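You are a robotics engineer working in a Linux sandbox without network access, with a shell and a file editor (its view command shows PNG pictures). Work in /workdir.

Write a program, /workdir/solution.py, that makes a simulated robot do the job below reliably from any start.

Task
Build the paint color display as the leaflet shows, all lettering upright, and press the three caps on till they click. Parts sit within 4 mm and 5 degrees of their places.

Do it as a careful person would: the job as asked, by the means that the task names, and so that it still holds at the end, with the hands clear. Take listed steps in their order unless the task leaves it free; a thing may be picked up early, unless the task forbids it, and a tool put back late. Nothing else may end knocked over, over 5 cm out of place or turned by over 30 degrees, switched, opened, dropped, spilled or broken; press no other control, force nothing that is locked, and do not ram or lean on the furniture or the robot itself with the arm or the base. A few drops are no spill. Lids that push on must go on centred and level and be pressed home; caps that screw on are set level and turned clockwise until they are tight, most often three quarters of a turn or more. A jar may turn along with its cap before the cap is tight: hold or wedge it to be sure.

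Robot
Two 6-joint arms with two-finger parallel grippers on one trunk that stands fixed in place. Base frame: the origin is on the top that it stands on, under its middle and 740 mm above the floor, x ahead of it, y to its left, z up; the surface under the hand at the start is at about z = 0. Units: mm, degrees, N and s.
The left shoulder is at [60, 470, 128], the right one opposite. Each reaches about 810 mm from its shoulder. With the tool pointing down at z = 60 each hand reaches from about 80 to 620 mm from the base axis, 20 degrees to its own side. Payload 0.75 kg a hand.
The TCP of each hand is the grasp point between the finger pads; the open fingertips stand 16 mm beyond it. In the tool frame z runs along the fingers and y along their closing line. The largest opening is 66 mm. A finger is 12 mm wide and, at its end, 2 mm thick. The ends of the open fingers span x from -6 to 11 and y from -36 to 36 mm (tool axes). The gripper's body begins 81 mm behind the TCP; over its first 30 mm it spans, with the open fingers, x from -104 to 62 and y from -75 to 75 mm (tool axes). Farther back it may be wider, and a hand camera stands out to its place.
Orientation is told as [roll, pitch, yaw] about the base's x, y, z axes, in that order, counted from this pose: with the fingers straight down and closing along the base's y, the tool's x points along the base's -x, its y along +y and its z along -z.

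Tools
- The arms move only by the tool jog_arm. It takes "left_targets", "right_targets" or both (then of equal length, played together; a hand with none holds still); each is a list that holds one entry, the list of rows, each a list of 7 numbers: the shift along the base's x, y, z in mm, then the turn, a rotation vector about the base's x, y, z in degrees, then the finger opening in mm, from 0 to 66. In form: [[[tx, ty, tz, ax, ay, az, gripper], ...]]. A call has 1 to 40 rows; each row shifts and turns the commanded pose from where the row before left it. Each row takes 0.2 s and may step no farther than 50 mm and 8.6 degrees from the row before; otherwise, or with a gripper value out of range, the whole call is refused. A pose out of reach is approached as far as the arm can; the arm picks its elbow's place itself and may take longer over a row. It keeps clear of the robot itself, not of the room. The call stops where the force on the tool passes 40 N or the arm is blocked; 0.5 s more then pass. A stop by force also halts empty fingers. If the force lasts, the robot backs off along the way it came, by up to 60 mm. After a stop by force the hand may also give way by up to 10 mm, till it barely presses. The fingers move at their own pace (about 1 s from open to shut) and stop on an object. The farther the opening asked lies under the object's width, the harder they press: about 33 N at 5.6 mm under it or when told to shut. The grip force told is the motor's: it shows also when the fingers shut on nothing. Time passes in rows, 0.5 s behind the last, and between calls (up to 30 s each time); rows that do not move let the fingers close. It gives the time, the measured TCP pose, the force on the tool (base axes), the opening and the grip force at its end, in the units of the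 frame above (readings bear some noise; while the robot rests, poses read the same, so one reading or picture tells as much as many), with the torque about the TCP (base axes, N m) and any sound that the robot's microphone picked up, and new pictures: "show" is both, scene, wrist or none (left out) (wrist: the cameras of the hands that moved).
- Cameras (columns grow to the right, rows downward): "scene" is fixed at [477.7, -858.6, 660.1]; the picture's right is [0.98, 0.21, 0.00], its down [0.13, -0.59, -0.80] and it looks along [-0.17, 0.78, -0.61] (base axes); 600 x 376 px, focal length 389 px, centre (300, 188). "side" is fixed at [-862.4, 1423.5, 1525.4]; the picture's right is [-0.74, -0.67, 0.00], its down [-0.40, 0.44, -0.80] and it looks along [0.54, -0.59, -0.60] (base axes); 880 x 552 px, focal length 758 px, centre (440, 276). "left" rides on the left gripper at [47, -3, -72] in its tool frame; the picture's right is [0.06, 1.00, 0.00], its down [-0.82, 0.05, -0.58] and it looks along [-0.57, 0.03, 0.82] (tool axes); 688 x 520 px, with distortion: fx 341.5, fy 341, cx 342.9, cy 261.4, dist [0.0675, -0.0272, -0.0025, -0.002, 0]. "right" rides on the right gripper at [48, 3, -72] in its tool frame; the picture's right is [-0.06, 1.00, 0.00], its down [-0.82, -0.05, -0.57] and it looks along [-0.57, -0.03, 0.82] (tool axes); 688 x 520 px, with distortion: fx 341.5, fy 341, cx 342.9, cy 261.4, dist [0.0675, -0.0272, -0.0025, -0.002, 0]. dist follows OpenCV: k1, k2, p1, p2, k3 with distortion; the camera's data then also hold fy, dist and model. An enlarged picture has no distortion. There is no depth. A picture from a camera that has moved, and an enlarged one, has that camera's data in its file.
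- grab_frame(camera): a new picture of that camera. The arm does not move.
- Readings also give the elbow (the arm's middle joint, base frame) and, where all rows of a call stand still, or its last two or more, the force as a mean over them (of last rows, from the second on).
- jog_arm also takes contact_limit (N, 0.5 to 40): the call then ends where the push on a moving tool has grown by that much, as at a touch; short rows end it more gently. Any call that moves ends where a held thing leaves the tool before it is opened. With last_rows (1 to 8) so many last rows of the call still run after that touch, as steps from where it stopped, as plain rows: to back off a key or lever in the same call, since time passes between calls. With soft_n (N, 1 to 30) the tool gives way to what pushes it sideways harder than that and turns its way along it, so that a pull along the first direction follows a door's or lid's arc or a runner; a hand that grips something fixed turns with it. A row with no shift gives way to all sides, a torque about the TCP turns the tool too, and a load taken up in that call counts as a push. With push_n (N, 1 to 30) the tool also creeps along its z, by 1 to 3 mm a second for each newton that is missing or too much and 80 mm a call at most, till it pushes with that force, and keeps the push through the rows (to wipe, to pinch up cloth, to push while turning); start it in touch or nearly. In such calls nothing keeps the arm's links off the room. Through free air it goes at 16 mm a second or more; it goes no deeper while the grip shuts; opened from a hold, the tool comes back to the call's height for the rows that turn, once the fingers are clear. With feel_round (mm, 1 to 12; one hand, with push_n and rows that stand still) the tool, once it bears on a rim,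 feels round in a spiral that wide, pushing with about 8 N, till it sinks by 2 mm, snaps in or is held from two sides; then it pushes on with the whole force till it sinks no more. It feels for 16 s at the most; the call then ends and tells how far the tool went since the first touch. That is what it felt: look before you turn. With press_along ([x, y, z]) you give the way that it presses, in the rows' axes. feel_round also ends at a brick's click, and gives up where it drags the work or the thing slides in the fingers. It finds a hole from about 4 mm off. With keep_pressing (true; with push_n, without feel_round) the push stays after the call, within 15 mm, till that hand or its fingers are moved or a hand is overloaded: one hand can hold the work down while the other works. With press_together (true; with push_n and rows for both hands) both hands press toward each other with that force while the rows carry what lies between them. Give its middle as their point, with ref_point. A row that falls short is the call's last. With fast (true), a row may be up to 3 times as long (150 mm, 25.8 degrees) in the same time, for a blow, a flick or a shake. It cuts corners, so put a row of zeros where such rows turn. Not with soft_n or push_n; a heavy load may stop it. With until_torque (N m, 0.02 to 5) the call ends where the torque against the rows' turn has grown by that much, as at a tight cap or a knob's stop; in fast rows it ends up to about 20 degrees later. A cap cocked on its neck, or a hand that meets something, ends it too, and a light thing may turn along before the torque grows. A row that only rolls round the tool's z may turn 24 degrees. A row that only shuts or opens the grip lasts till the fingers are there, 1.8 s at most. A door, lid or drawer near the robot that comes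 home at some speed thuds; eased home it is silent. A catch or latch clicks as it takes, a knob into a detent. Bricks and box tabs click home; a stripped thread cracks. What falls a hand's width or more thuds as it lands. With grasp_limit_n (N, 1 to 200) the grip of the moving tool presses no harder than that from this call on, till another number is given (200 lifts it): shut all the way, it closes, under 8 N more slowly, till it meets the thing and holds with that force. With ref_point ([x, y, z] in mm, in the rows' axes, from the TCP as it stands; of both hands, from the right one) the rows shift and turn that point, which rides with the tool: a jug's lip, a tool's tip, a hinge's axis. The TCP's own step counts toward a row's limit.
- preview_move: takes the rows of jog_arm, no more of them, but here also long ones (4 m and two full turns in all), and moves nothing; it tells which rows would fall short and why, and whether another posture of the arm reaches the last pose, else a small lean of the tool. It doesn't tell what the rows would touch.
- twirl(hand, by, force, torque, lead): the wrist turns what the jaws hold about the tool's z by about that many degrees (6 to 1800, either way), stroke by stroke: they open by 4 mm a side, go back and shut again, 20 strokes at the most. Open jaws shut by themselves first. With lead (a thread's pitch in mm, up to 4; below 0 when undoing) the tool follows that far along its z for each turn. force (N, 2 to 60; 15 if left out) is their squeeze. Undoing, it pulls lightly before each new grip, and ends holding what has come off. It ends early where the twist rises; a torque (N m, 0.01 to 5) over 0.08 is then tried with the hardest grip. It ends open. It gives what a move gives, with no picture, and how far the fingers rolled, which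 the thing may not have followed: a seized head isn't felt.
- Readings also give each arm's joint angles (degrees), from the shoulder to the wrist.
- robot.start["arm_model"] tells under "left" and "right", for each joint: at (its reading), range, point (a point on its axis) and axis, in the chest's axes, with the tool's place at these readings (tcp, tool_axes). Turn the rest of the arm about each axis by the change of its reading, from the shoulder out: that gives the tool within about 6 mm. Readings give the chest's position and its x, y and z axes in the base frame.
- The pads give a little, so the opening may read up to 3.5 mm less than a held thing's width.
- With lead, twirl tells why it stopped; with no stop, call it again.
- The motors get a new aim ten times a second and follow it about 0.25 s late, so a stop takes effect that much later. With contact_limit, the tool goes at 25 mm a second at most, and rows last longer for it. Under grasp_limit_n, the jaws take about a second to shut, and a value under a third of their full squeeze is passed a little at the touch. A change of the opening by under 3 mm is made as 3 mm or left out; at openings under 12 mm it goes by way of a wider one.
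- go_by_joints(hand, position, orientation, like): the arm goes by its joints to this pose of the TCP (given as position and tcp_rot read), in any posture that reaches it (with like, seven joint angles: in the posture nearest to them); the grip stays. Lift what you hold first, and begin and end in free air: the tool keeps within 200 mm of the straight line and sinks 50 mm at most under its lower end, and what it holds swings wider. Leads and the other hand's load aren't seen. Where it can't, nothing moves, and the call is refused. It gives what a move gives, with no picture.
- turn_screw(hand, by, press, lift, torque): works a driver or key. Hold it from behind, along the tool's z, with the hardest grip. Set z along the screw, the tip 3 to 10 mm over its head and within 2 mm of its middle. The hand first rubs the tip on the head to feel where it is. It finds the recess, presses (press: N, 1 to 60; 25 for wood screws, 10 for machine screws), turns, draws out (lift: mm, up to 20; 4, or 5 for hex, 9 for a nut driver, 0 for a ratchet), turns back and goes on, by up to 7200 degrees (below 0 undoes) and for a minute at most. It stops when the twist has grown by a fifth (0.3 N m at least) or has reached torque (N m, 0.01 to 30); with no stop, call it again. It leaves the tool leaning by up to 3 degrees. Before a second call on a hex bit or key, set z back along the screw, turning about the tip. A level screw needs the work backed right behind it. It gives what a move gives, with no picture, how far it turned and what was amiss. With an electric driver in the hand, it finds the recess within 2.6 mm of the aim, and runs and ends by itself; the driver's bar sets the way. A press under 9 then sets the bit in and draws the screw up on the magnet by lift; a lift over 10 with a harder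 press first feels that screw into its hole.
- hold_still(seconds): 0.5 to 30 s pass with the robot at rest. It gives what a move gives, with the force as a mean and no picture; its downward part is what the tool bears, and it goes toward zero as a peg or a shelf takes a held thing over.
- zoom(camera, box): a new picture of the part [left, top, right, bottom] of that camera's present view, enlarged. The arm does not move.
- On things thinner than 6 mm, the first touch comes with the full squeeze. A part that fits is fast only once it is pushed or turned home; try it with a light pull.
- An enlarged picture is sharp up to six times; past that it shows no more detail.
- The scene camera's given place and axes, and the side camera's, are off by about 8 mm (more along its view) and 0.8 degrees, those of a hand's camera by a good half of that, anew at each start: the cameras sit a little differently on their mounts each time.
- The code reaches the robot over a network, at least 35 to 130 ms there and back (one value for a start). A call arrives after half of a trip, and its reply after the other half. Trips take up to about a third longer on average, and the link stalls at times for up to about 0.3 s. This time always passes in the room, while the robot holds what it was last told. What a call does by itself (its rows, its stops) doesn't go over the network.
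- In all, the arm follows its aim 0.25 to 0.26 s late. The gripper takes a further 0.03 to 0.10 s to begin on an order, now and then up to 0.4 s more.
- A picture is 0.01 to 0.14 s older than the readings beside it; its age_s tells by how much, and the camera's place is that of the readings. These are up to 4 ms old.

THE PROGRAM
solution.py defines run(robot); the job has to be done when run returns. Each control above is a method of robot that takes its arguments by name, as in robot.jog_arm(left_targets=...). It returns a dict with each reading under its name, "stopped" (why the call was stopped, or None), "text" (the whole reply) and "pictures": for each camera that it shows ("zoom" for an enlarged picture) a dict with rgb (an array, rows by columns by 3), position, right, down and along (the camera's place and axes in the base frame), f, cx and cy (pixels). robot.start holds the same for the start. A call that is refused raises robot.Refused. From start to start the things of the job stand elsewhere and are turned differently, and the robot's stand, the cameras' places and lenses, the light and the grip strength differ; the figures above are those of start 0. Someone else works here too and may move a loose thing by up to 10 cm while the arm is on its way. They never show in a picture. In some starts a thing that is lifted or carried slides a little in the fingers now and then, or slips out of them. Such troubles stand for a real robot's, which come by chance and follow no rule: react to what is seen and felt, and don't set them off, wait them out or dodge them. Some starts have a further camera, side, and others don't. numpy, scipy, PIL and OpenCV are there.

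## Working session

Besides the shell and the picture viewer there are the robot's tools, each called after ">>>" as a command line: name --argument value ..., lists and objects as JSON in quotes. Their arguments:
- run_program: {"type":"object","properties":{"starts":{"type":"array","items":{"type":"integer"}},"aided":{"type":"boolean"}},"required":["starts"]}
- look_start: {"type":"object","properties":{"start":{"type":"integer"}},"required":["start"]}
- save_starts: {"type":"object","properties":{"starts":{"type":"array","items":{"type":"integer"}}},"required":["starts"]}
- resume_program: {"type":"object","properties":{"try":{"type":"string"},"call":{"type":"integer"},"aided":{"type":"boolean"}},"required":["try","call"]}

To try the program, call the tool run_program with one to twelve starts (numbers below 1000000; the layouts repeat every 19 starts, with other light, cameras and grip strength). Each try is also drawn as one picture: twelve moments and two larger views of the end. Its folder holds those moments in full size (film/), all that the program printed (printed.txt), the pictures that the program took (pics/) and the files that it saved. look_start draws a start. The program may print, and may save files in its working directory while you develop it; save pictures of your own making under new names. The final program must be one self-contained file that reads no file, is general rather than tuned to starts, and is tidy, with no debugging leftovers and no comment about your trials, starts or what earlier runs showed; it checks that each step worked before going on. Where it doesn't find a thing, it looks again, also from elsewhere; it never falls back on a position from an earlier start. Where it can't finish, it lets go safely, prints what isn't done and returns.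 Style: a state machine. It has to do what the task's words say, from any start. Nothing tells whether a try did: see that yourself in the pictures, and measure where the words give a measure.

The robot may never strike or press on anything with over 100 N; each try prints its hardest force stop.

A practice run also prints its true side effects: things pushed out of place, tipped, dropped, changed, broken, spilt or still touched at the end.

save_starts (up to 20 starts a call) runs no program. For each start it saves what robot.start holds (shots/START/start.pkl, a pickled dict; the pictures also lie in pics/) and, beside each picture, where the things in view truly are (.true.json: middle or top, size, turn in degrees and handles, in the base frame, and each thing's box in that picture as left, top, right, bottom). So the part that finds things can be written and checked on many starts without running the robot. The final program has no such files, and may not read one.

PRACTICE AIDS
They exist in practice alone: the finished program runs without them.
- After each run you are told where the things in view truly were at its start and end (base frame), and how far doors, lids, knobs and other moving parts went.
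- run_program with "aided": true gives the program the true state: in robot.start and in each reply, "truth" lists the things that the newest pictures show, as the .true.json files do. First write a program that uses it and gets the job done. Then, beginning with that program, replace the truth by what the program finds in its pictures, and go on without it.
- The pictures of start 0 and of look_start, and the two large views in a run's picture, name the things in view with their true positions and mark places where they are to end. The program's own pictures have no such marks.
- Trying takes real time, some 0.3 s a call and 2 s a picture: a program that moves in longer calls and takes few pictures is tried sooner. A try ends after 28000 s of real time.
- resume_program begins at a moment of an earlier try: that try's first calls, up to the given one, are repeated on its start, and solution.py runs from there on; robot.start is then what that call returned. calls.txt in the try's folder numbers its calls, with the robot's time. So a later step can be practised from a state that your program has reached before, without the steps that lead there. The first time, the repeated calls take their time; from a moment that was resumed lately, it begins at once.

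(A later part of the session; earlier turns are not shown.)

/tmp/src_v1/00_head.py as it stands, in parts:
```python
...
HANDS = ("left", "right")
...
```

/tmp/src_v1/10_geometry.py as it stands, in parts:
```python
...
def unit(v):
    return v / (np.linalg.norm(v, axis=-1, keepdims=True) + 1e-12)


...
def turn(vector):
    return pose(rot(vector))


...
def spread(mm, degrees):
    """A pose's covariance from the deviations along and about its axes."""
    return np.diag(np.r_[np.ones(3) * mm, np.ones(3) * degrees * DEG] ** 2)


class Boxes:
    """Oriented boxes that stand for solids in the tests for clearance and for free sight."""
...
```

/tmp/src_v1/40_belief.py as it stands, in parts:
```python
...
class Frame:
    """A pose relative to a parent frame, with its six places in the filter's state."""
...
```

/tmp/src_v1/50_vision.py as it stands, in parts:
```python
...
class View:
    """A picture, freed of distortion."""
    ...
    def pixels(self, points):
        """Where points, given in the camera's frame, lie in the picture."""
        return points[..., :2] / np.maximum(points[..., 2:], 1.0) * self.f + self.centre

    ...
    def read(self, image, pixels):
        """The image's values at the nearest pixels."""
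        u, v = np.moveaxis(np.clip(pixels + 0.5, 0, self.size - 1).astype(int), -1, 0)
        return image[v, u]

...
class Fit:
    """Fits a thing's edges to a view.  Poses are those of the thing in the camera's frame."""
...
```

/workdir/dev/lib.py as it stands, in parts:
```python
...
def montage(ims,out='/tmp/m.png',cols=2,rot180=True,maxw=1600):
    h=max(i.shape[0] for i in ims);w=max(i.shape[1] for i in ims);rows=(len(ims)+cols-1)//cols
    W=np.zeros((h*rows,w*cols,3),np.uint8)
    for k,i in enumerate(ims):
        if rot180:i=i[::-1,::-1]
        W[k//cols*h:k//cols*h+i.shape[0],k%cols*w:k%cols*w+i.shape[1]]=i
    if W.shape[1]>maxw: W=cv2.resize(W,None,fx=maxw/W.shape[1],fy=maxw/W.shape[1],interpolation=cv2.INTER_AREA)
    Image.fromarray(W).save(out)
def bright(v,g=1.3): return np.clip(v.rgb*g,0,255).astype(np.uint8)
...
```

```bash
cd /workdir; cat dev/pfit.py | head -30; cat dev/lib.py | head -20; cat dev/ed.py; grep -v '^ *$' runs/043_start127/printed.txt | awk -F'[][ ]' '$2>=831 && $2<=880' | cut -c1-150 | head -40
```

```text
from lib import *
from scipy.optimize import least_squares
def pfit(make,g0,gs,groups,rads=(8,5,3,2,2),show=None):
    """groups: list of (T0, sigma6, [views with .C and .screens(world Boxes)])"""
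    g0=np.array(g0,float); n=len(g0); x=np.r_[g0,np.zeros(6*len(groups))]
    for rad in rads:
        sh=make(*x[:n]); A=[]; ims=[]
        for k,(T0,sg,views) in enumerate(groups):
            for v in views:
                Tw=T0@twist(x[n+6*k:n+6*k+6]); T=inv(v.C)@Tw; eye=inv(T)[:3,3]
                sc=v.f/np.linalg.norm(T[:3,3]); rows=sh.outline(eye,max(1,5/sc)); rows=rows[rows[:,9]<len(sh.edges)]
                if not len(rows): continue
                P=apply(T,rows[:,:3]); u=v.pixels(P)
                ok=(P[:,2]>25)&v.read(v.valid,u)&~v.screens.hide(v.C[:3,3],apply(Tw,rows[:,:3]),2.5)&~sh.boxes.grown(-.5).hide(eye,rows[:,:3])
                if ok.sum()<10: continue
                rows,P,u=rows[ok],P[ok],u[ok]; nn=unit(v.pixels(P+.1*rows[:,3:6]@T[:3,:3].T)-u)[:,::-1]*[1,-1]
                r=int(np.ceil(rad*max(1,sc/2))); off,st=v.steps(u,nn,r,3); m=np.where(st>.25,np.minimum(st,1)/(1+(off/r*2)**2),0); j=m.argmax(1); good=m.max(1)>0
                c=u+nn*off[np.arange(len(j)),j][:,None]; e=rows[:,9].astype(int); E=np.array(sh.edges)[e]
                d=rows[:,:3]-E[:,:3]; inset=d-(d*rows[:,3:6]).sum(1)[:,None]*rows[:,3:6]
                A.append((k,v,e[good],c[good],(1/np.hypot(.25,rows[:,10]*sc)/np.sqrt(np.bincount(e)[e]))[good],inset[good],sc))
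                if show and rad==rads[-1]:
                    im=bright(v)
                    for p,g in zip(u,good&(abs(off[np.arange(len(j)),j])<1.2)): cv2.circle(im,tuple(p.round().astype(int)),1,(0,255,0) if g else (255,0,0),-1)
                    ims.append(im)
        def res(x,parts=False):
            E=np.array(make(*x[:n]).edges); R=[(x[:n]-g0)/gs]+[x[n+6*k:n+6*k+6]/g[1] for k,g in enumerate(groups)]; out=[]
            for k,v,e,c,w,inset,sc in A:
                T=inv(v.C)@groups[k][0]@twist(x[n+6*k:n+6*k+6]); a,b=(apply(T,E[e,i:i+3]+inset) for i in(0,3))
                N=np.cross(a,b); d=(v.rays(c)*N).sum(1)/np.linalg.norm(N[:,:2],axis=1)*v.f; s=max(.6,rad/3); R.append(w*s*np.arcsinh(d/s))
            return np.concatenate(R)
"""loads the src modules as one namespace, plus drawing helpers"""
import glob,pickle,sys,time
for _f in sorted(glob.glob('/workdir/src/[0-9]*.py')): exec(compile(open(_f).read(),_f,'exec'))
from PIL import Image
np.set_printoptions(precision=2,suppress=True,linewidth=200)
def montage(ims,out='/tmp/m.png',cols=2,rot180=True,maxw=1600):
    h=max(i.shape[0] for i in ims);w=max(i.shape[1] for i in ims);rows=(len(ims)+cols-1)//cols
    W=np.zeros((h*rows,w*cols,3),np.uint8)
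    for k,i in enumerate(ims):
        if rot180:i=i[::-1,::-1]
        W[k//cols*h:k//cols*h+i.shape[0],k%cols*w:k%cols*w+i.shape[1]]=i
    if W.shape[1]>maxw: W=cv2.resize(W,None,fx=maxw/W.shape[1],fy=maxw/W.shape[1],interpolation=cv2.INTER_AREA)
    Image.fromarray(W).save(out)
def bright(v,g=1.3): return np.clip(v.rgb*g,0,255).astype(np.uint8)
def draw_fit(im,f,s=1):
    if f.count>=10 and hasattr(f,'match') and len(f.match)==len(f.pixels):
        for u,m in zip(f.pixels,f.match): cv2.circle(im,tuple(np.round((u+.5)*s-.5).astype(int)),1,(0,255,0) if m>.4 else (255,0,0),-1)
def draw_boxes(im,v,B,col=(255,255,0)):
    S=np.array(list(itertools.product((-1,1),repeat=3)))
    for c,R,h in zip(B.centre,B.axes,B.half):
def sub(p,a,b):
    p=p if p.startswith('/') else __import__('glob').glob(f'/workdir/src/{p}*')[0]
    s=open(p).read(); assert s.count(a)==1,(p,a,s.count(a)); open(p,'w').write(s.replace(a,b))
def cut(p,a,b,new):
    p=__import__('glob').glob(f'/workdir/src/{p}*')[0]; s=open(p).read(); i=s.index(a); j=s.index(b,i) if b else len(s); open(p,'w').write(s[:i]+new+s[j:])
[831 1762s]   pic830 right f342 right:0.97/0.0 plinth:0.58/0.7/1.0mm holder:0.82/0.8/0.6mm !sign:0.10/0.1/0.1mm cap:0.63/1.0/0.5mm !sign:0.11/0.2/0.1m
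[831 1762s] REFOUND cap [ 111. -179.   16.] t0 nearest ('title sign', [48.0, -176.0, 4.0], 90)
[831 1762s]   pic831 right f1222 cap:0.67/1.7/20.6mm
[831 1762s] STATE pick 13 cap cap 0.4 Rx0p15 seat  cpu 233
[835 1776s]   pic834 right f342 right:0.94/0.0 holder:0.66/0.7/1.1mm !sign:0.06/0.1/0.1mm cap:0.94/0.5/0.7mm cap:0.49/1.1/0.3mm !plinth:0.25/0.1/0.0mm
[841 1789s]   pic835 right f1343 cap:0.91/0.3/0.7mm
[841 1789s] STATE hover 13 cap cap 0.2 Rx-1p15 seat  cpu 234
[848 1810s]   pic845 scene f3083 plinth:0.82/1.0/0.1mm post:0.84/0.8/0.1mm post:0.89/0.9/0.1mm rail:0.74/0.6/0.0mm
[849 1810s]   pic848 left f1174 post:0.72/0.7/0.7mm post:0.77/1.0/0.2mm rail:0.60/0.8/0.1mm !cap:0.43/0.5/0.8mm
[852 1818s]   pic849 left f342 left:0.74/0.1 !plinth:0.41/0.1/0.1mm holder:0.73/1.7/0.7mm post:0.73/0.4/0.1mm post:0.64/0.9/0.1mm red:0.97/0.1/0.0mm !
[856 1834s]   pic852 left f1012 plinth:0.92/0.3/0.5mm post:0.72/0.8/0.4mm post:0.81/0.6/0.0mm rail:0.50/0.8/0.2mm cap:0.56/0.4/0.5mm
[857 1834s]   pic856 left f986 post:0.65/0.7/1.0mm post:0.78/0.1/0.0mm rail:0.70/1.2/0.3mm !cap:0.46/0.4/0.5mm
[860 1843s]   pic857 left f342 left:0.95/0.2 holder:0.74/1.8/0.7mm leaflet:0.53/0.2/0.1mm post:0.80/0.6/0.1mm post:0.89/0.3/0.0mm post:0.53/0.4/0.2mm 
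[860 1843s] in hand [ 0.35 -0.02 -0.4 ] [ 0.   -0.79 -0.01]
[860 1843s]   pic860 left f1626 post:0.66/0.5/0.3mm post:0.65/0.6/0.1mm rail:0.54/1.3/0.3mm cap:0.49/0.8/0.9mm
[868 1852s] aligned 0.3 h 8.6 sd [0.5  0.48 0.41]
[870 1854s]   pic863 left f1705 post:0.58/0.5/0.1mm post:0.72/0.5/0.0mm rail:0.52/0.4/0.1mm !cap:0.46/0.5/0.1mm
[870 1854s] seen: depth -3.7 [ 0.63 -0.46  3.7 ]
[872 1855s]   pic870 left f1706 post:0.65/2.6/0.8mm post:0.63/1.7/0.2mm rail:0.49/0.6/0.1mm cap:0.51/1.2/0.5mm
[872 1855s] seen: depth -3.6 [2.16 0.21 3.57]
[872 1855s] 
[872 1855s]   pic872 left f1706 !post:0.13/0.2/0.0mm !post:0.10/0.1/0.0mm !rail:0.12/0.8/0.1mm !cap:0.45/0.9/0.2mm
[872 1855s] STATE recover 13 cap cpu 244
[875 1858s]   pic874 scene f1506 plinth:0.67/0.0/0.0mm post:0.72/0.2/0.1mm post:0.81/0.2/0.1mm post:0.91/0.3/0.2mm rail:0.62/0.8/0.1mm
[876 1858s]   pic875 side f1513 plinth:0.63/1.2/0.1mm post:0.85/0.5/0.3mm post:0.89/0.3/0.4mm rail:0.50/0.7/0.1mm
[877 1858s]   pic876 left f447 plinth:0.76/1.2/0.4mm post:0.74/0.8/0.5mm post:0.71/1.1/0.1mm post:0.83/1.1/0.2mm rail:0.68/1.4/0.2mm
[877 1858s]   pic877 right f348 plinth:0.54/1.4/1.8mm post:0.54/0.2/0.1mm rail:0.76/0.7/0.1mm
[877 1858s] STATE hover 13 cap cap 0.1 Rx0p14 seat  cpu 245
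```

```bash
cd /workdir; cat > dev/raw.py <<'E'
"""offline fits on saved enlarged pictures"""
exec(open('/workdir/dev/lib.py').read())
def load(path):
    cam,f,c,jpg,fits=pickle.load(open(path,'rb'))
    v=View(cam,dict(f=f,cx=c[0],cy=c[1],rgb=cv2.imdecode(jpg,1))); return v,fits
def fit_at(v,kind,T,screens,prior,mask=None):
    f=Fit.__new__(Fit); f.view=v; f.thing=Frame(kind,None,T,None,kind); f.mask=np.ones(v.rgb.shape[:2],bool) if mask is None else mask
    f.expected=f.pose=T; f.prior=prior; f.screens=Boxes(*screens); f.support=0; f.count=0; f.filled=f.shown=1; f.run(); return f
def crop(v,T,r=22,size=200):
    u=v.pixels(T[:3,3]); k=r*v.f/T[2,3]; M=np.array([[size/2/k,0,size/2-u[0]*size/2/k],[0,size/2/k,size/2-u[1]*size/2/k]])
    return cv2.warpAffine(bright(v,1.1),M,(size,size))
E
cat > /tmp/t.py <<'E'
exec(open('/workdir/dev/raw.py').read())
ims=[]
for run,ns in (('043_start127',(831,835,848,852,856,860,863,870)),):
    for n in ns:
        v,fits=load(f'runs/{run}/raw/{n:04d}.pkl')
        for name,kind,T,s,ok,sc in fits:
            if kind=='cap':
                a=fit_at(v,kind,T,sc,spread(1.5,2)); b=fit_at(v,kind,T@turn(X*np.pi),sc,spread(1.5,2)); print(n,round(s,2),round(a.support,2),round(b.support,2)); ims.append(crop(v,T))
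# normal caps
for p in sorted(glob.glob('runs/043_start132/raw/*.pkl'))[-75:]:
    v,fits=load(p)
    for name,kind,T,s,ok,sc in fits[-1:]:
        if kind=='cap' and len(ims)<24:
            a=fit_at(v,kind,T,sc,spread(1.5,2)); b=fit_at(v,kind,T@turn(X*np.pi),sc,spread(1.5,2)); print(p[-8:],v.camera,round(s,2),round(a.support,2),round(b.support,2)); ims.append(crop(v,T))
montage(ims,cols=8)
E
python /tmp/t.py
```

```text
831 0.67 0.68 0.41
835 0.91 0.91 0.45
848 0.43 0.44 0.29
852 0.56 0.55 0.42
856 0.46 0.49 0.24
860 0.49 0.49 0.26
863 0.46 0.45 0.29
870 0.51 0.59 0.39
0654.pkl left 0.5 0.71 0.52
0664.pkl scene 0.85 0.86 0.0
0667.pkl right 0.88 0.91 0.57
0670.pkl right 0.5 0.72 0.15
0672.pkl right 0.65 0.77 0.68
0677.pkl right 0.89 0.93 0.0
0688.pkl right 0.57 0.71 0.41
0705.pkl left 0.74 0.75 0.51
0709.pkl left 0.75 0.78 0.55
0715.pkl left 0.77 0.77 0.66
0724.pkl left 0.79 0.84 0.66
0739.pkl right 0.57 0.83 0.72
0748.pkl scene 0.71 0.74 0.48
0751.pkl left 0.71 0.74 0.58
0754.pkl left 0.68 0.69 0.38
0757.pkl left 0.67 0.71 0.37
```

View /tmp/m.png

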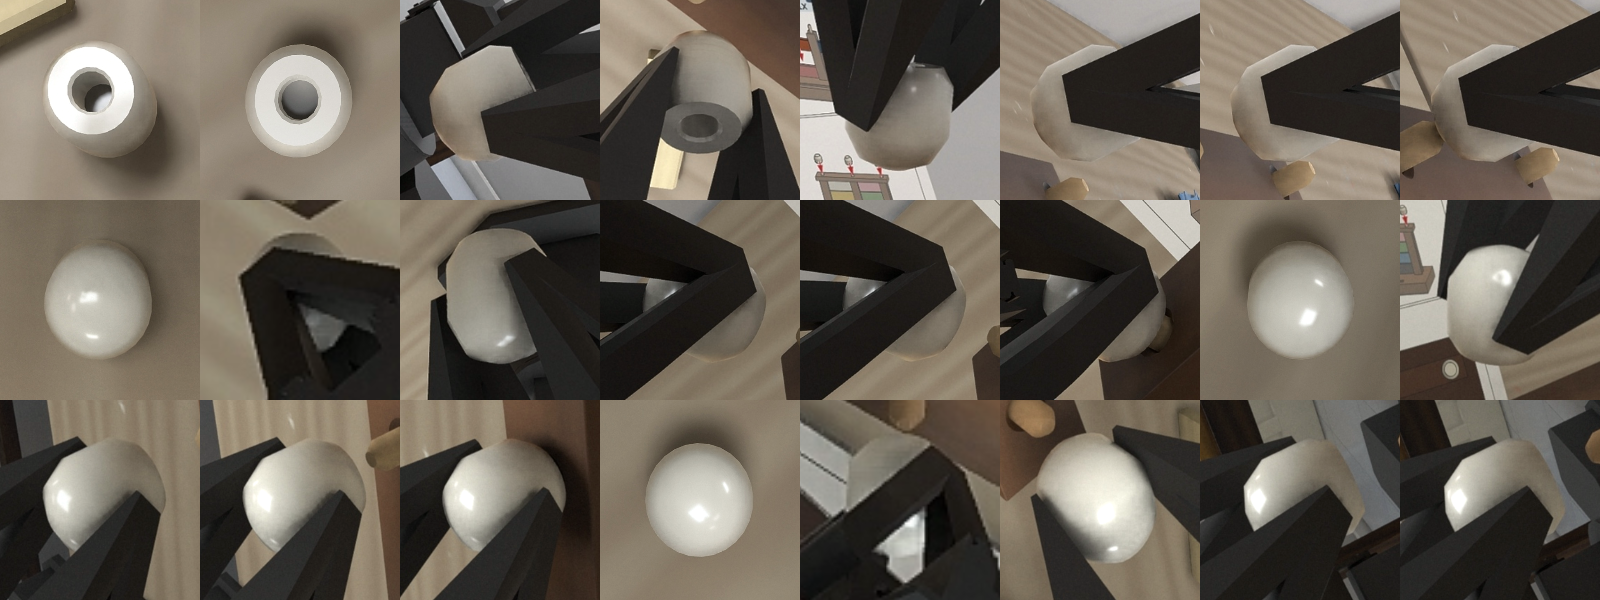

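```bash
cd /workdir; cat > /tmp/t.py <<'E'
exec(open('/workdir/dev/raw.py').read())
def hole(v,T):
    middle=T[:3,3]
    ways=unit(np.random.default_rng(0).normal(size=(4000,3))); ways=ways[ways@unit(middle)<-0.3]
    across=unit(np.cross(ways,middle)); a=np.arange(16)[:,None,None]*np.pi/8
    ring=np.cos(a)*across+np.sin(a)*np.cross(ways,across)
    inner,outer=(v.read(v.tints[...,2],v.pixels(middle+11.5*ways+r*ring)) for r in (3.0,6.3))
    c=np.percentile(outer-inner,15,axis=0); k=c.argmax()
    return c[k],ways[k]
res=[]
for p in sorted(glob.glob('runs/04[013]_*/raw/*.pkl')+glob.glob('runs/03[5-9]_*/raw/*.pkl')):
    fits=pickle.load(open(p,'rb'))[4]
    if not any(f[1]=='cap' for f in fits) or len(fits)>1: continue
    v,fits=load(p)
    if v.camera not in HANDS: continue
    name,kind,T,s,ok,sc=fits[0]
    if not ok: continue
    c,d=hole(v,T); res.append((c,p,np.degrees(np.arccos(-d@T[:3,2])),T[:3,2]@unit(T[:3,3]),crop(v,T,20,130)))
res.sort(key=lambda r:-r[0]); print(len(res))
for r in res[:22]: print(round(r[0],3),r[1][5:],round(r[2]),round(r[3],2))
facing=[r for r in res[22:] if r[3]>0.1]
for r in facing: print('facing',round(r[0],3),r[1][5:],round(r[2]),round(r[3],2))
montage([r[4] for r in res[:22]+facing],cols=11)
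E
python /tmp/t.py
```

```text
203
0.884 043_start127/raw/0831.pkl 174 -0.95
0.498 043_start127/raw/0835.pkl 175 -1.0
0.133 037_start29/raw/0887.pkl 126 -0.89
0.049 035_start54/raw/0097.pkl 15 0.39
0.042 038_start90/raw/0011.pkl 80 -0.84
0.033 038_start90/raw/0689.pkl 130 -1.0
0.028 037_start33/raw/0010.pkl 84 -0.84
0.013 037_start27/raw/0012.pkl 94 -0.95
0.011 043_start122/raw/0012.pkl 94 -0.95
0.008 035_start65/raw/0012.pkl 92 -0.95
0.005 038_start84/raw/0012.pkl 92 -0.94
-0.005 041_start103/raw/0012.pkl 92 -0.95
-0.006 041_start115/raw/0013.pkl 73 -0.79
-0.017 043_start120/raw/0729.pkl 108 -1.0
-0.018 041_start112/raw/0011.pkl 166 -0.97
-0.018 035_start65/raw/0109.pkl 82 0.04
-0.021 038_start90/raw/0706.pkl 60 -0.66
-0.021 043_start133/raw/0022.pkl 175 -0.88
-0.022 041_start116/raw/0012.pkl 166 -0.98
-0.023 038_start84/raw/0659.pkl 106 -0.96
-0.025 041_start112/raw/0010.pkl 163 -0.88
-0.025 037_start29/raw/0893.pkl 101 -0.97
facing -0.046 043_start120/raw/0785.pkl 71 0.19
facing -0.057 043_start133/raw/0821.pkl 60 0.11
```

View /tmp/m.png

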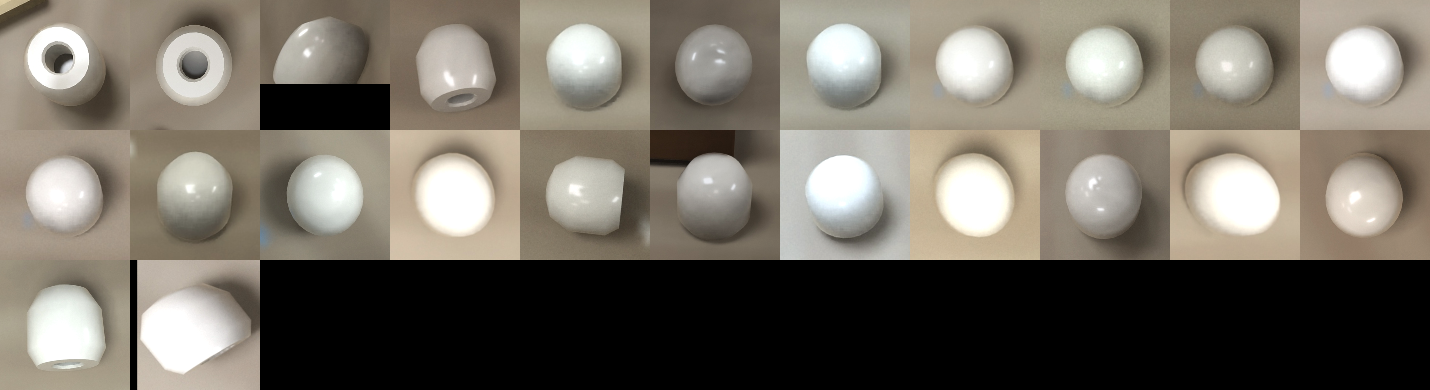

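```bash
cd /workdir; grep -v '^ *$' runs/043_start129/printed.txt | awk -F'[][ ]' '$2>=225 && $2<=310' | cut -c1-140 | head -34; cat > /tmp/t.py <<'E'
exec(open('/workdir/dev/raw.py').read())
def test(p):
    v,fits=load(p); posts=[f for f in fits if f[1]=='post']
    if not posts: return
    name,kind,T,s,ok,sc=posts[-1]
    a=fit_at(v,kind,T,sc,spread(1.5,1.5)); b=fit_at(v,kind,T@turn(Z*np.pi/2),sc,spread(1.5,1.5))
    return f"{p[-8:-4]}{v.camera[0]}:{s:.2f}>{a.support:.2f}/{b.support:.2f}"
for run,lo,hi in (('043_start129',225,330),('043_start129',20,125),('043_start126',120,160),('043_start122',160,200),('043_start122',500,560)):
    print(run,*filter(None,[test(p) for p in sorted(glob.glob(f'runs/{run}/raw/*.pkl')) if lo<=int(p[-8:-4])<=hi]))
E
python /tmp/t.py
```

```text
[225 373s] down: height -0.0 release 0.0
[228 379s] STATE check 1 post cpu 55
[229 379s] among 0 [0.99 0.94 0.57]
[229 379s] among 5 [1.   0.93 0.56]
[229 379s] among 10 [1.   0.95 0.49]
[229 379s] among 15 [1.   0.92 0.44]
[229 379s] among 20 [1.   0.95 0.43]
[229 379s] among 25 [0.99 0.93 0.43]
[229 379s] CHECK [-0.14 -0.17  0.35 -0.29 -0.3  -0.05]
[229 379s]   pic229 left f413 plinth:0.64/0.3/0.3mm !post:0.45/0.5/0.3mm post:0.57/0.6/0.4mm
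[229 379s] TRUTH plinth [216.0, -173.0, 17.0] -66.0 grooved[-100,14,82]y0t0 grooved[0,14,82]y0t0
[229 379s] STATE drag 2 post cpu 57
[234 391s]   pic233 right f342 right:0.90/0.2 plinth:0.72/0.5/0.5mm !post:0.31/1.9/3.9mm post:0.49/1.1/0.4mm post:0.77/1.0/23.9mm post:0.76/
[234 391s]   pic234 right f708 post:0.72/0.1/0.3mm
[234 391s] STATE pick 2 post post 2.1 Rx0p75 seat  cpu 60
[239 410s]   pic238 right f342 right:0.89/0.2 plinth:0.63/0.9/0.8mm post:0.64/0.3/0.1mm !post:0.13/1.9/0.7mm cap:0.69/0.8/0.3mm cap:0.61/1.6
[243 433s]   pic239 right f499 !post:0.41/2.3/5.1mm
[244 433s]   pic243 right f342 right:0.93/0.1 plinth:0.70/0.7/0.7mm post:0.72/1.9/4.4mm post:0.73/0.3/0.2mm
[248 451s]   pic244 right f651 post:0.66/0.5/1.2mm
[249 451s]   pic248 right f342 right:0.90/0.2 plinth:0.58/0.8/0.6mm !post:0.24/4.1/2.4mm cap:0.73/0.2/0.1mm cap:0.63/0.9/0.3mm cap:0.75/0.4/
[255 470s]   pic249 right f486 !post:0.41/2.0/4.5mm
[255 470s] STATE hover 2 post post 0.1 Rx0p75 seat  cpu 80
[261 487s]   pic258 scene f1750 plinth:0.57/1.0/0.3mm post:0.57/0.3/0.1mm post:0.67/2.2/0.5mm !post:0.39/2.0/2.1mm
[262 487s]   pic261 left f511 plinth:0.75/0.8/0.8mm post:0.65/0.3/0.1mm !post:0.39/2.3/3.1mm
[263 487s]   pic262 left f1475 plinth:0.86/0.3/0.0mm !post:0.25/1.1/1.5mm
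[266 491s]   pic263 left f342 !left:0.71/0.2 plinth:0.55/0.9/0.1mm post:0.60/0.4/0.1mm cap:0.59/1.3/0.4mm
[267 491s]   pic266 left f514 plinth:0.76/0.4/0.1mm post:0.66/0.3/0.0mm !post:0.36/1.6/2.2mm
[268 491s]   pic267 left f1468 plinth:0.87/0.2/0.0mm !post:0.27/1.2/1.6mm
[271 496s]   pic268 left f342 !left:0.69/0.2 plinth:0.58/0.8/0.1mm post:0.57/0.3/0.0mm cap:0.65/0.9/0.2mm
[272 496s]   pic271 left f503 plinth:0.74/0.4/0.1mm post:0.67/0.4/0.1mm !post:0.37/1.6/2.2mm
[273 496s]   pic272 left f1447 plinth:0.71/1.3/0.1mm !post:0.28/1.1/1.6mm
[276 504s]   pic273 left f342 !left:0.70/0.3 plinth:0.68/0.5/0.0mm post:0.60/0.9/0.1mm cap:0.56/0.9/0.2mm
[277 504s]   pic276 left f692 plinth:0.77/0.6/1.2mm post:0.79/0.8/0.1mm !post:0.25/1.5/2.4mm
[278 504s]   pic277 left f1991 plinth:0.74/1.4/0.3mm !post:0.29/0.9/0.9mm
043_start129 0229l:0.57>0.56/0.41 0234r:0.72>0.72/0.59 0239r:0.41>0.41/0.52 0244r:0.66>0.66/0.57 0249r:0.41>0.35/0.51 0258s:0.39>0.44/0.68 0261l:0.39>0.32/0.76 0262l:0.25>0.26/0.71 0266l:0.36>0.28/0.75 0267l:0.27>0.28/0.72 0271l:0.37>0.30/0.73 0272l:0.28>0.31/0.73 0276l:0.25>0.36/0.61 0277l:0.29>0.42/0.57 0279s:0.73>0.75/0.57 0280s:0.75>0.69/0.41 0285s:0.39>0.42/0.60 0288l:0.33>0.28/0.78 0289l:0.27>0.28/0.74 0293l:0.30>0.28/0.78 0294l:0.26>0.28/0.73 0298l:0.30>0.25/0.61 0299l:0.19>0.22/0.59 0303l:0.33>0.30/0.78 0304l:0.26>0.31/0.74 0306s:0.60>0.61/0.49 0307s:0.77>0.73/0.37 0315s:0.44>0.42/0.64 0318l:0.31>0.34/0.75 0319l:0.29>0.28/0.73 0323l:0.27>0.29/0.55 0324l:0.29>0.32/0.33 0329l:0.33>0.30/0.78 0330l:0.26>0.28/0.73
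043_start129 0074s:0.61>0.65/0.46 0078r:0.65>0.75/0.42 0086s:0.85>0.85/0.53 0090l:0.47>0.67/0.26 0093l:0.76>0.83/0.34 0094l:0.78>0.85/0.30 0097l:0.72>0.69/0.41 0098l:0.67>0.68/0.42 0102l:0.77>0.76/0.41 0103l:0.64>0.69/0.37 0110l:0.76>0.77/0.31 0111l:0.68>0.74/0.29 0116l:0.80>0.80/0.53 0121r:0.78>0.78/0.37
043_start126 0128r:0.42>0.68/0.38 0138s:0.68>0.65/0.37 0141l:0.70>0.75/0.34 0142l:0.62>0.72/0.25 0146l:0.73>0.76/0.46 0147l:0.57>0.66/0.42 0158l:0.67>0.72/0.41 0159l:0.58>0.65/0.43
043_start122 0170s:0.62>0.62/0.46 0171s:0.45>0.49/0.36 0175r:0.54>0.69/0.45 0187l:0.60>0.74/0.33 0190l:0.65>0.67/0.36 0191l:0.61>0.68/0.32
043_start122 0513l:0.68>0.67/0.40 0523s:0.67>0.68/0.39 0526r:0.64>0.66/0.54 0527r:0.45>0.67/0.49 0531r:0.69>0.79/0.36 0532r:0.65>0.78/0.41 0552r:0.78>0.79/0.41 0553r:0.72>0.79/0.46
```

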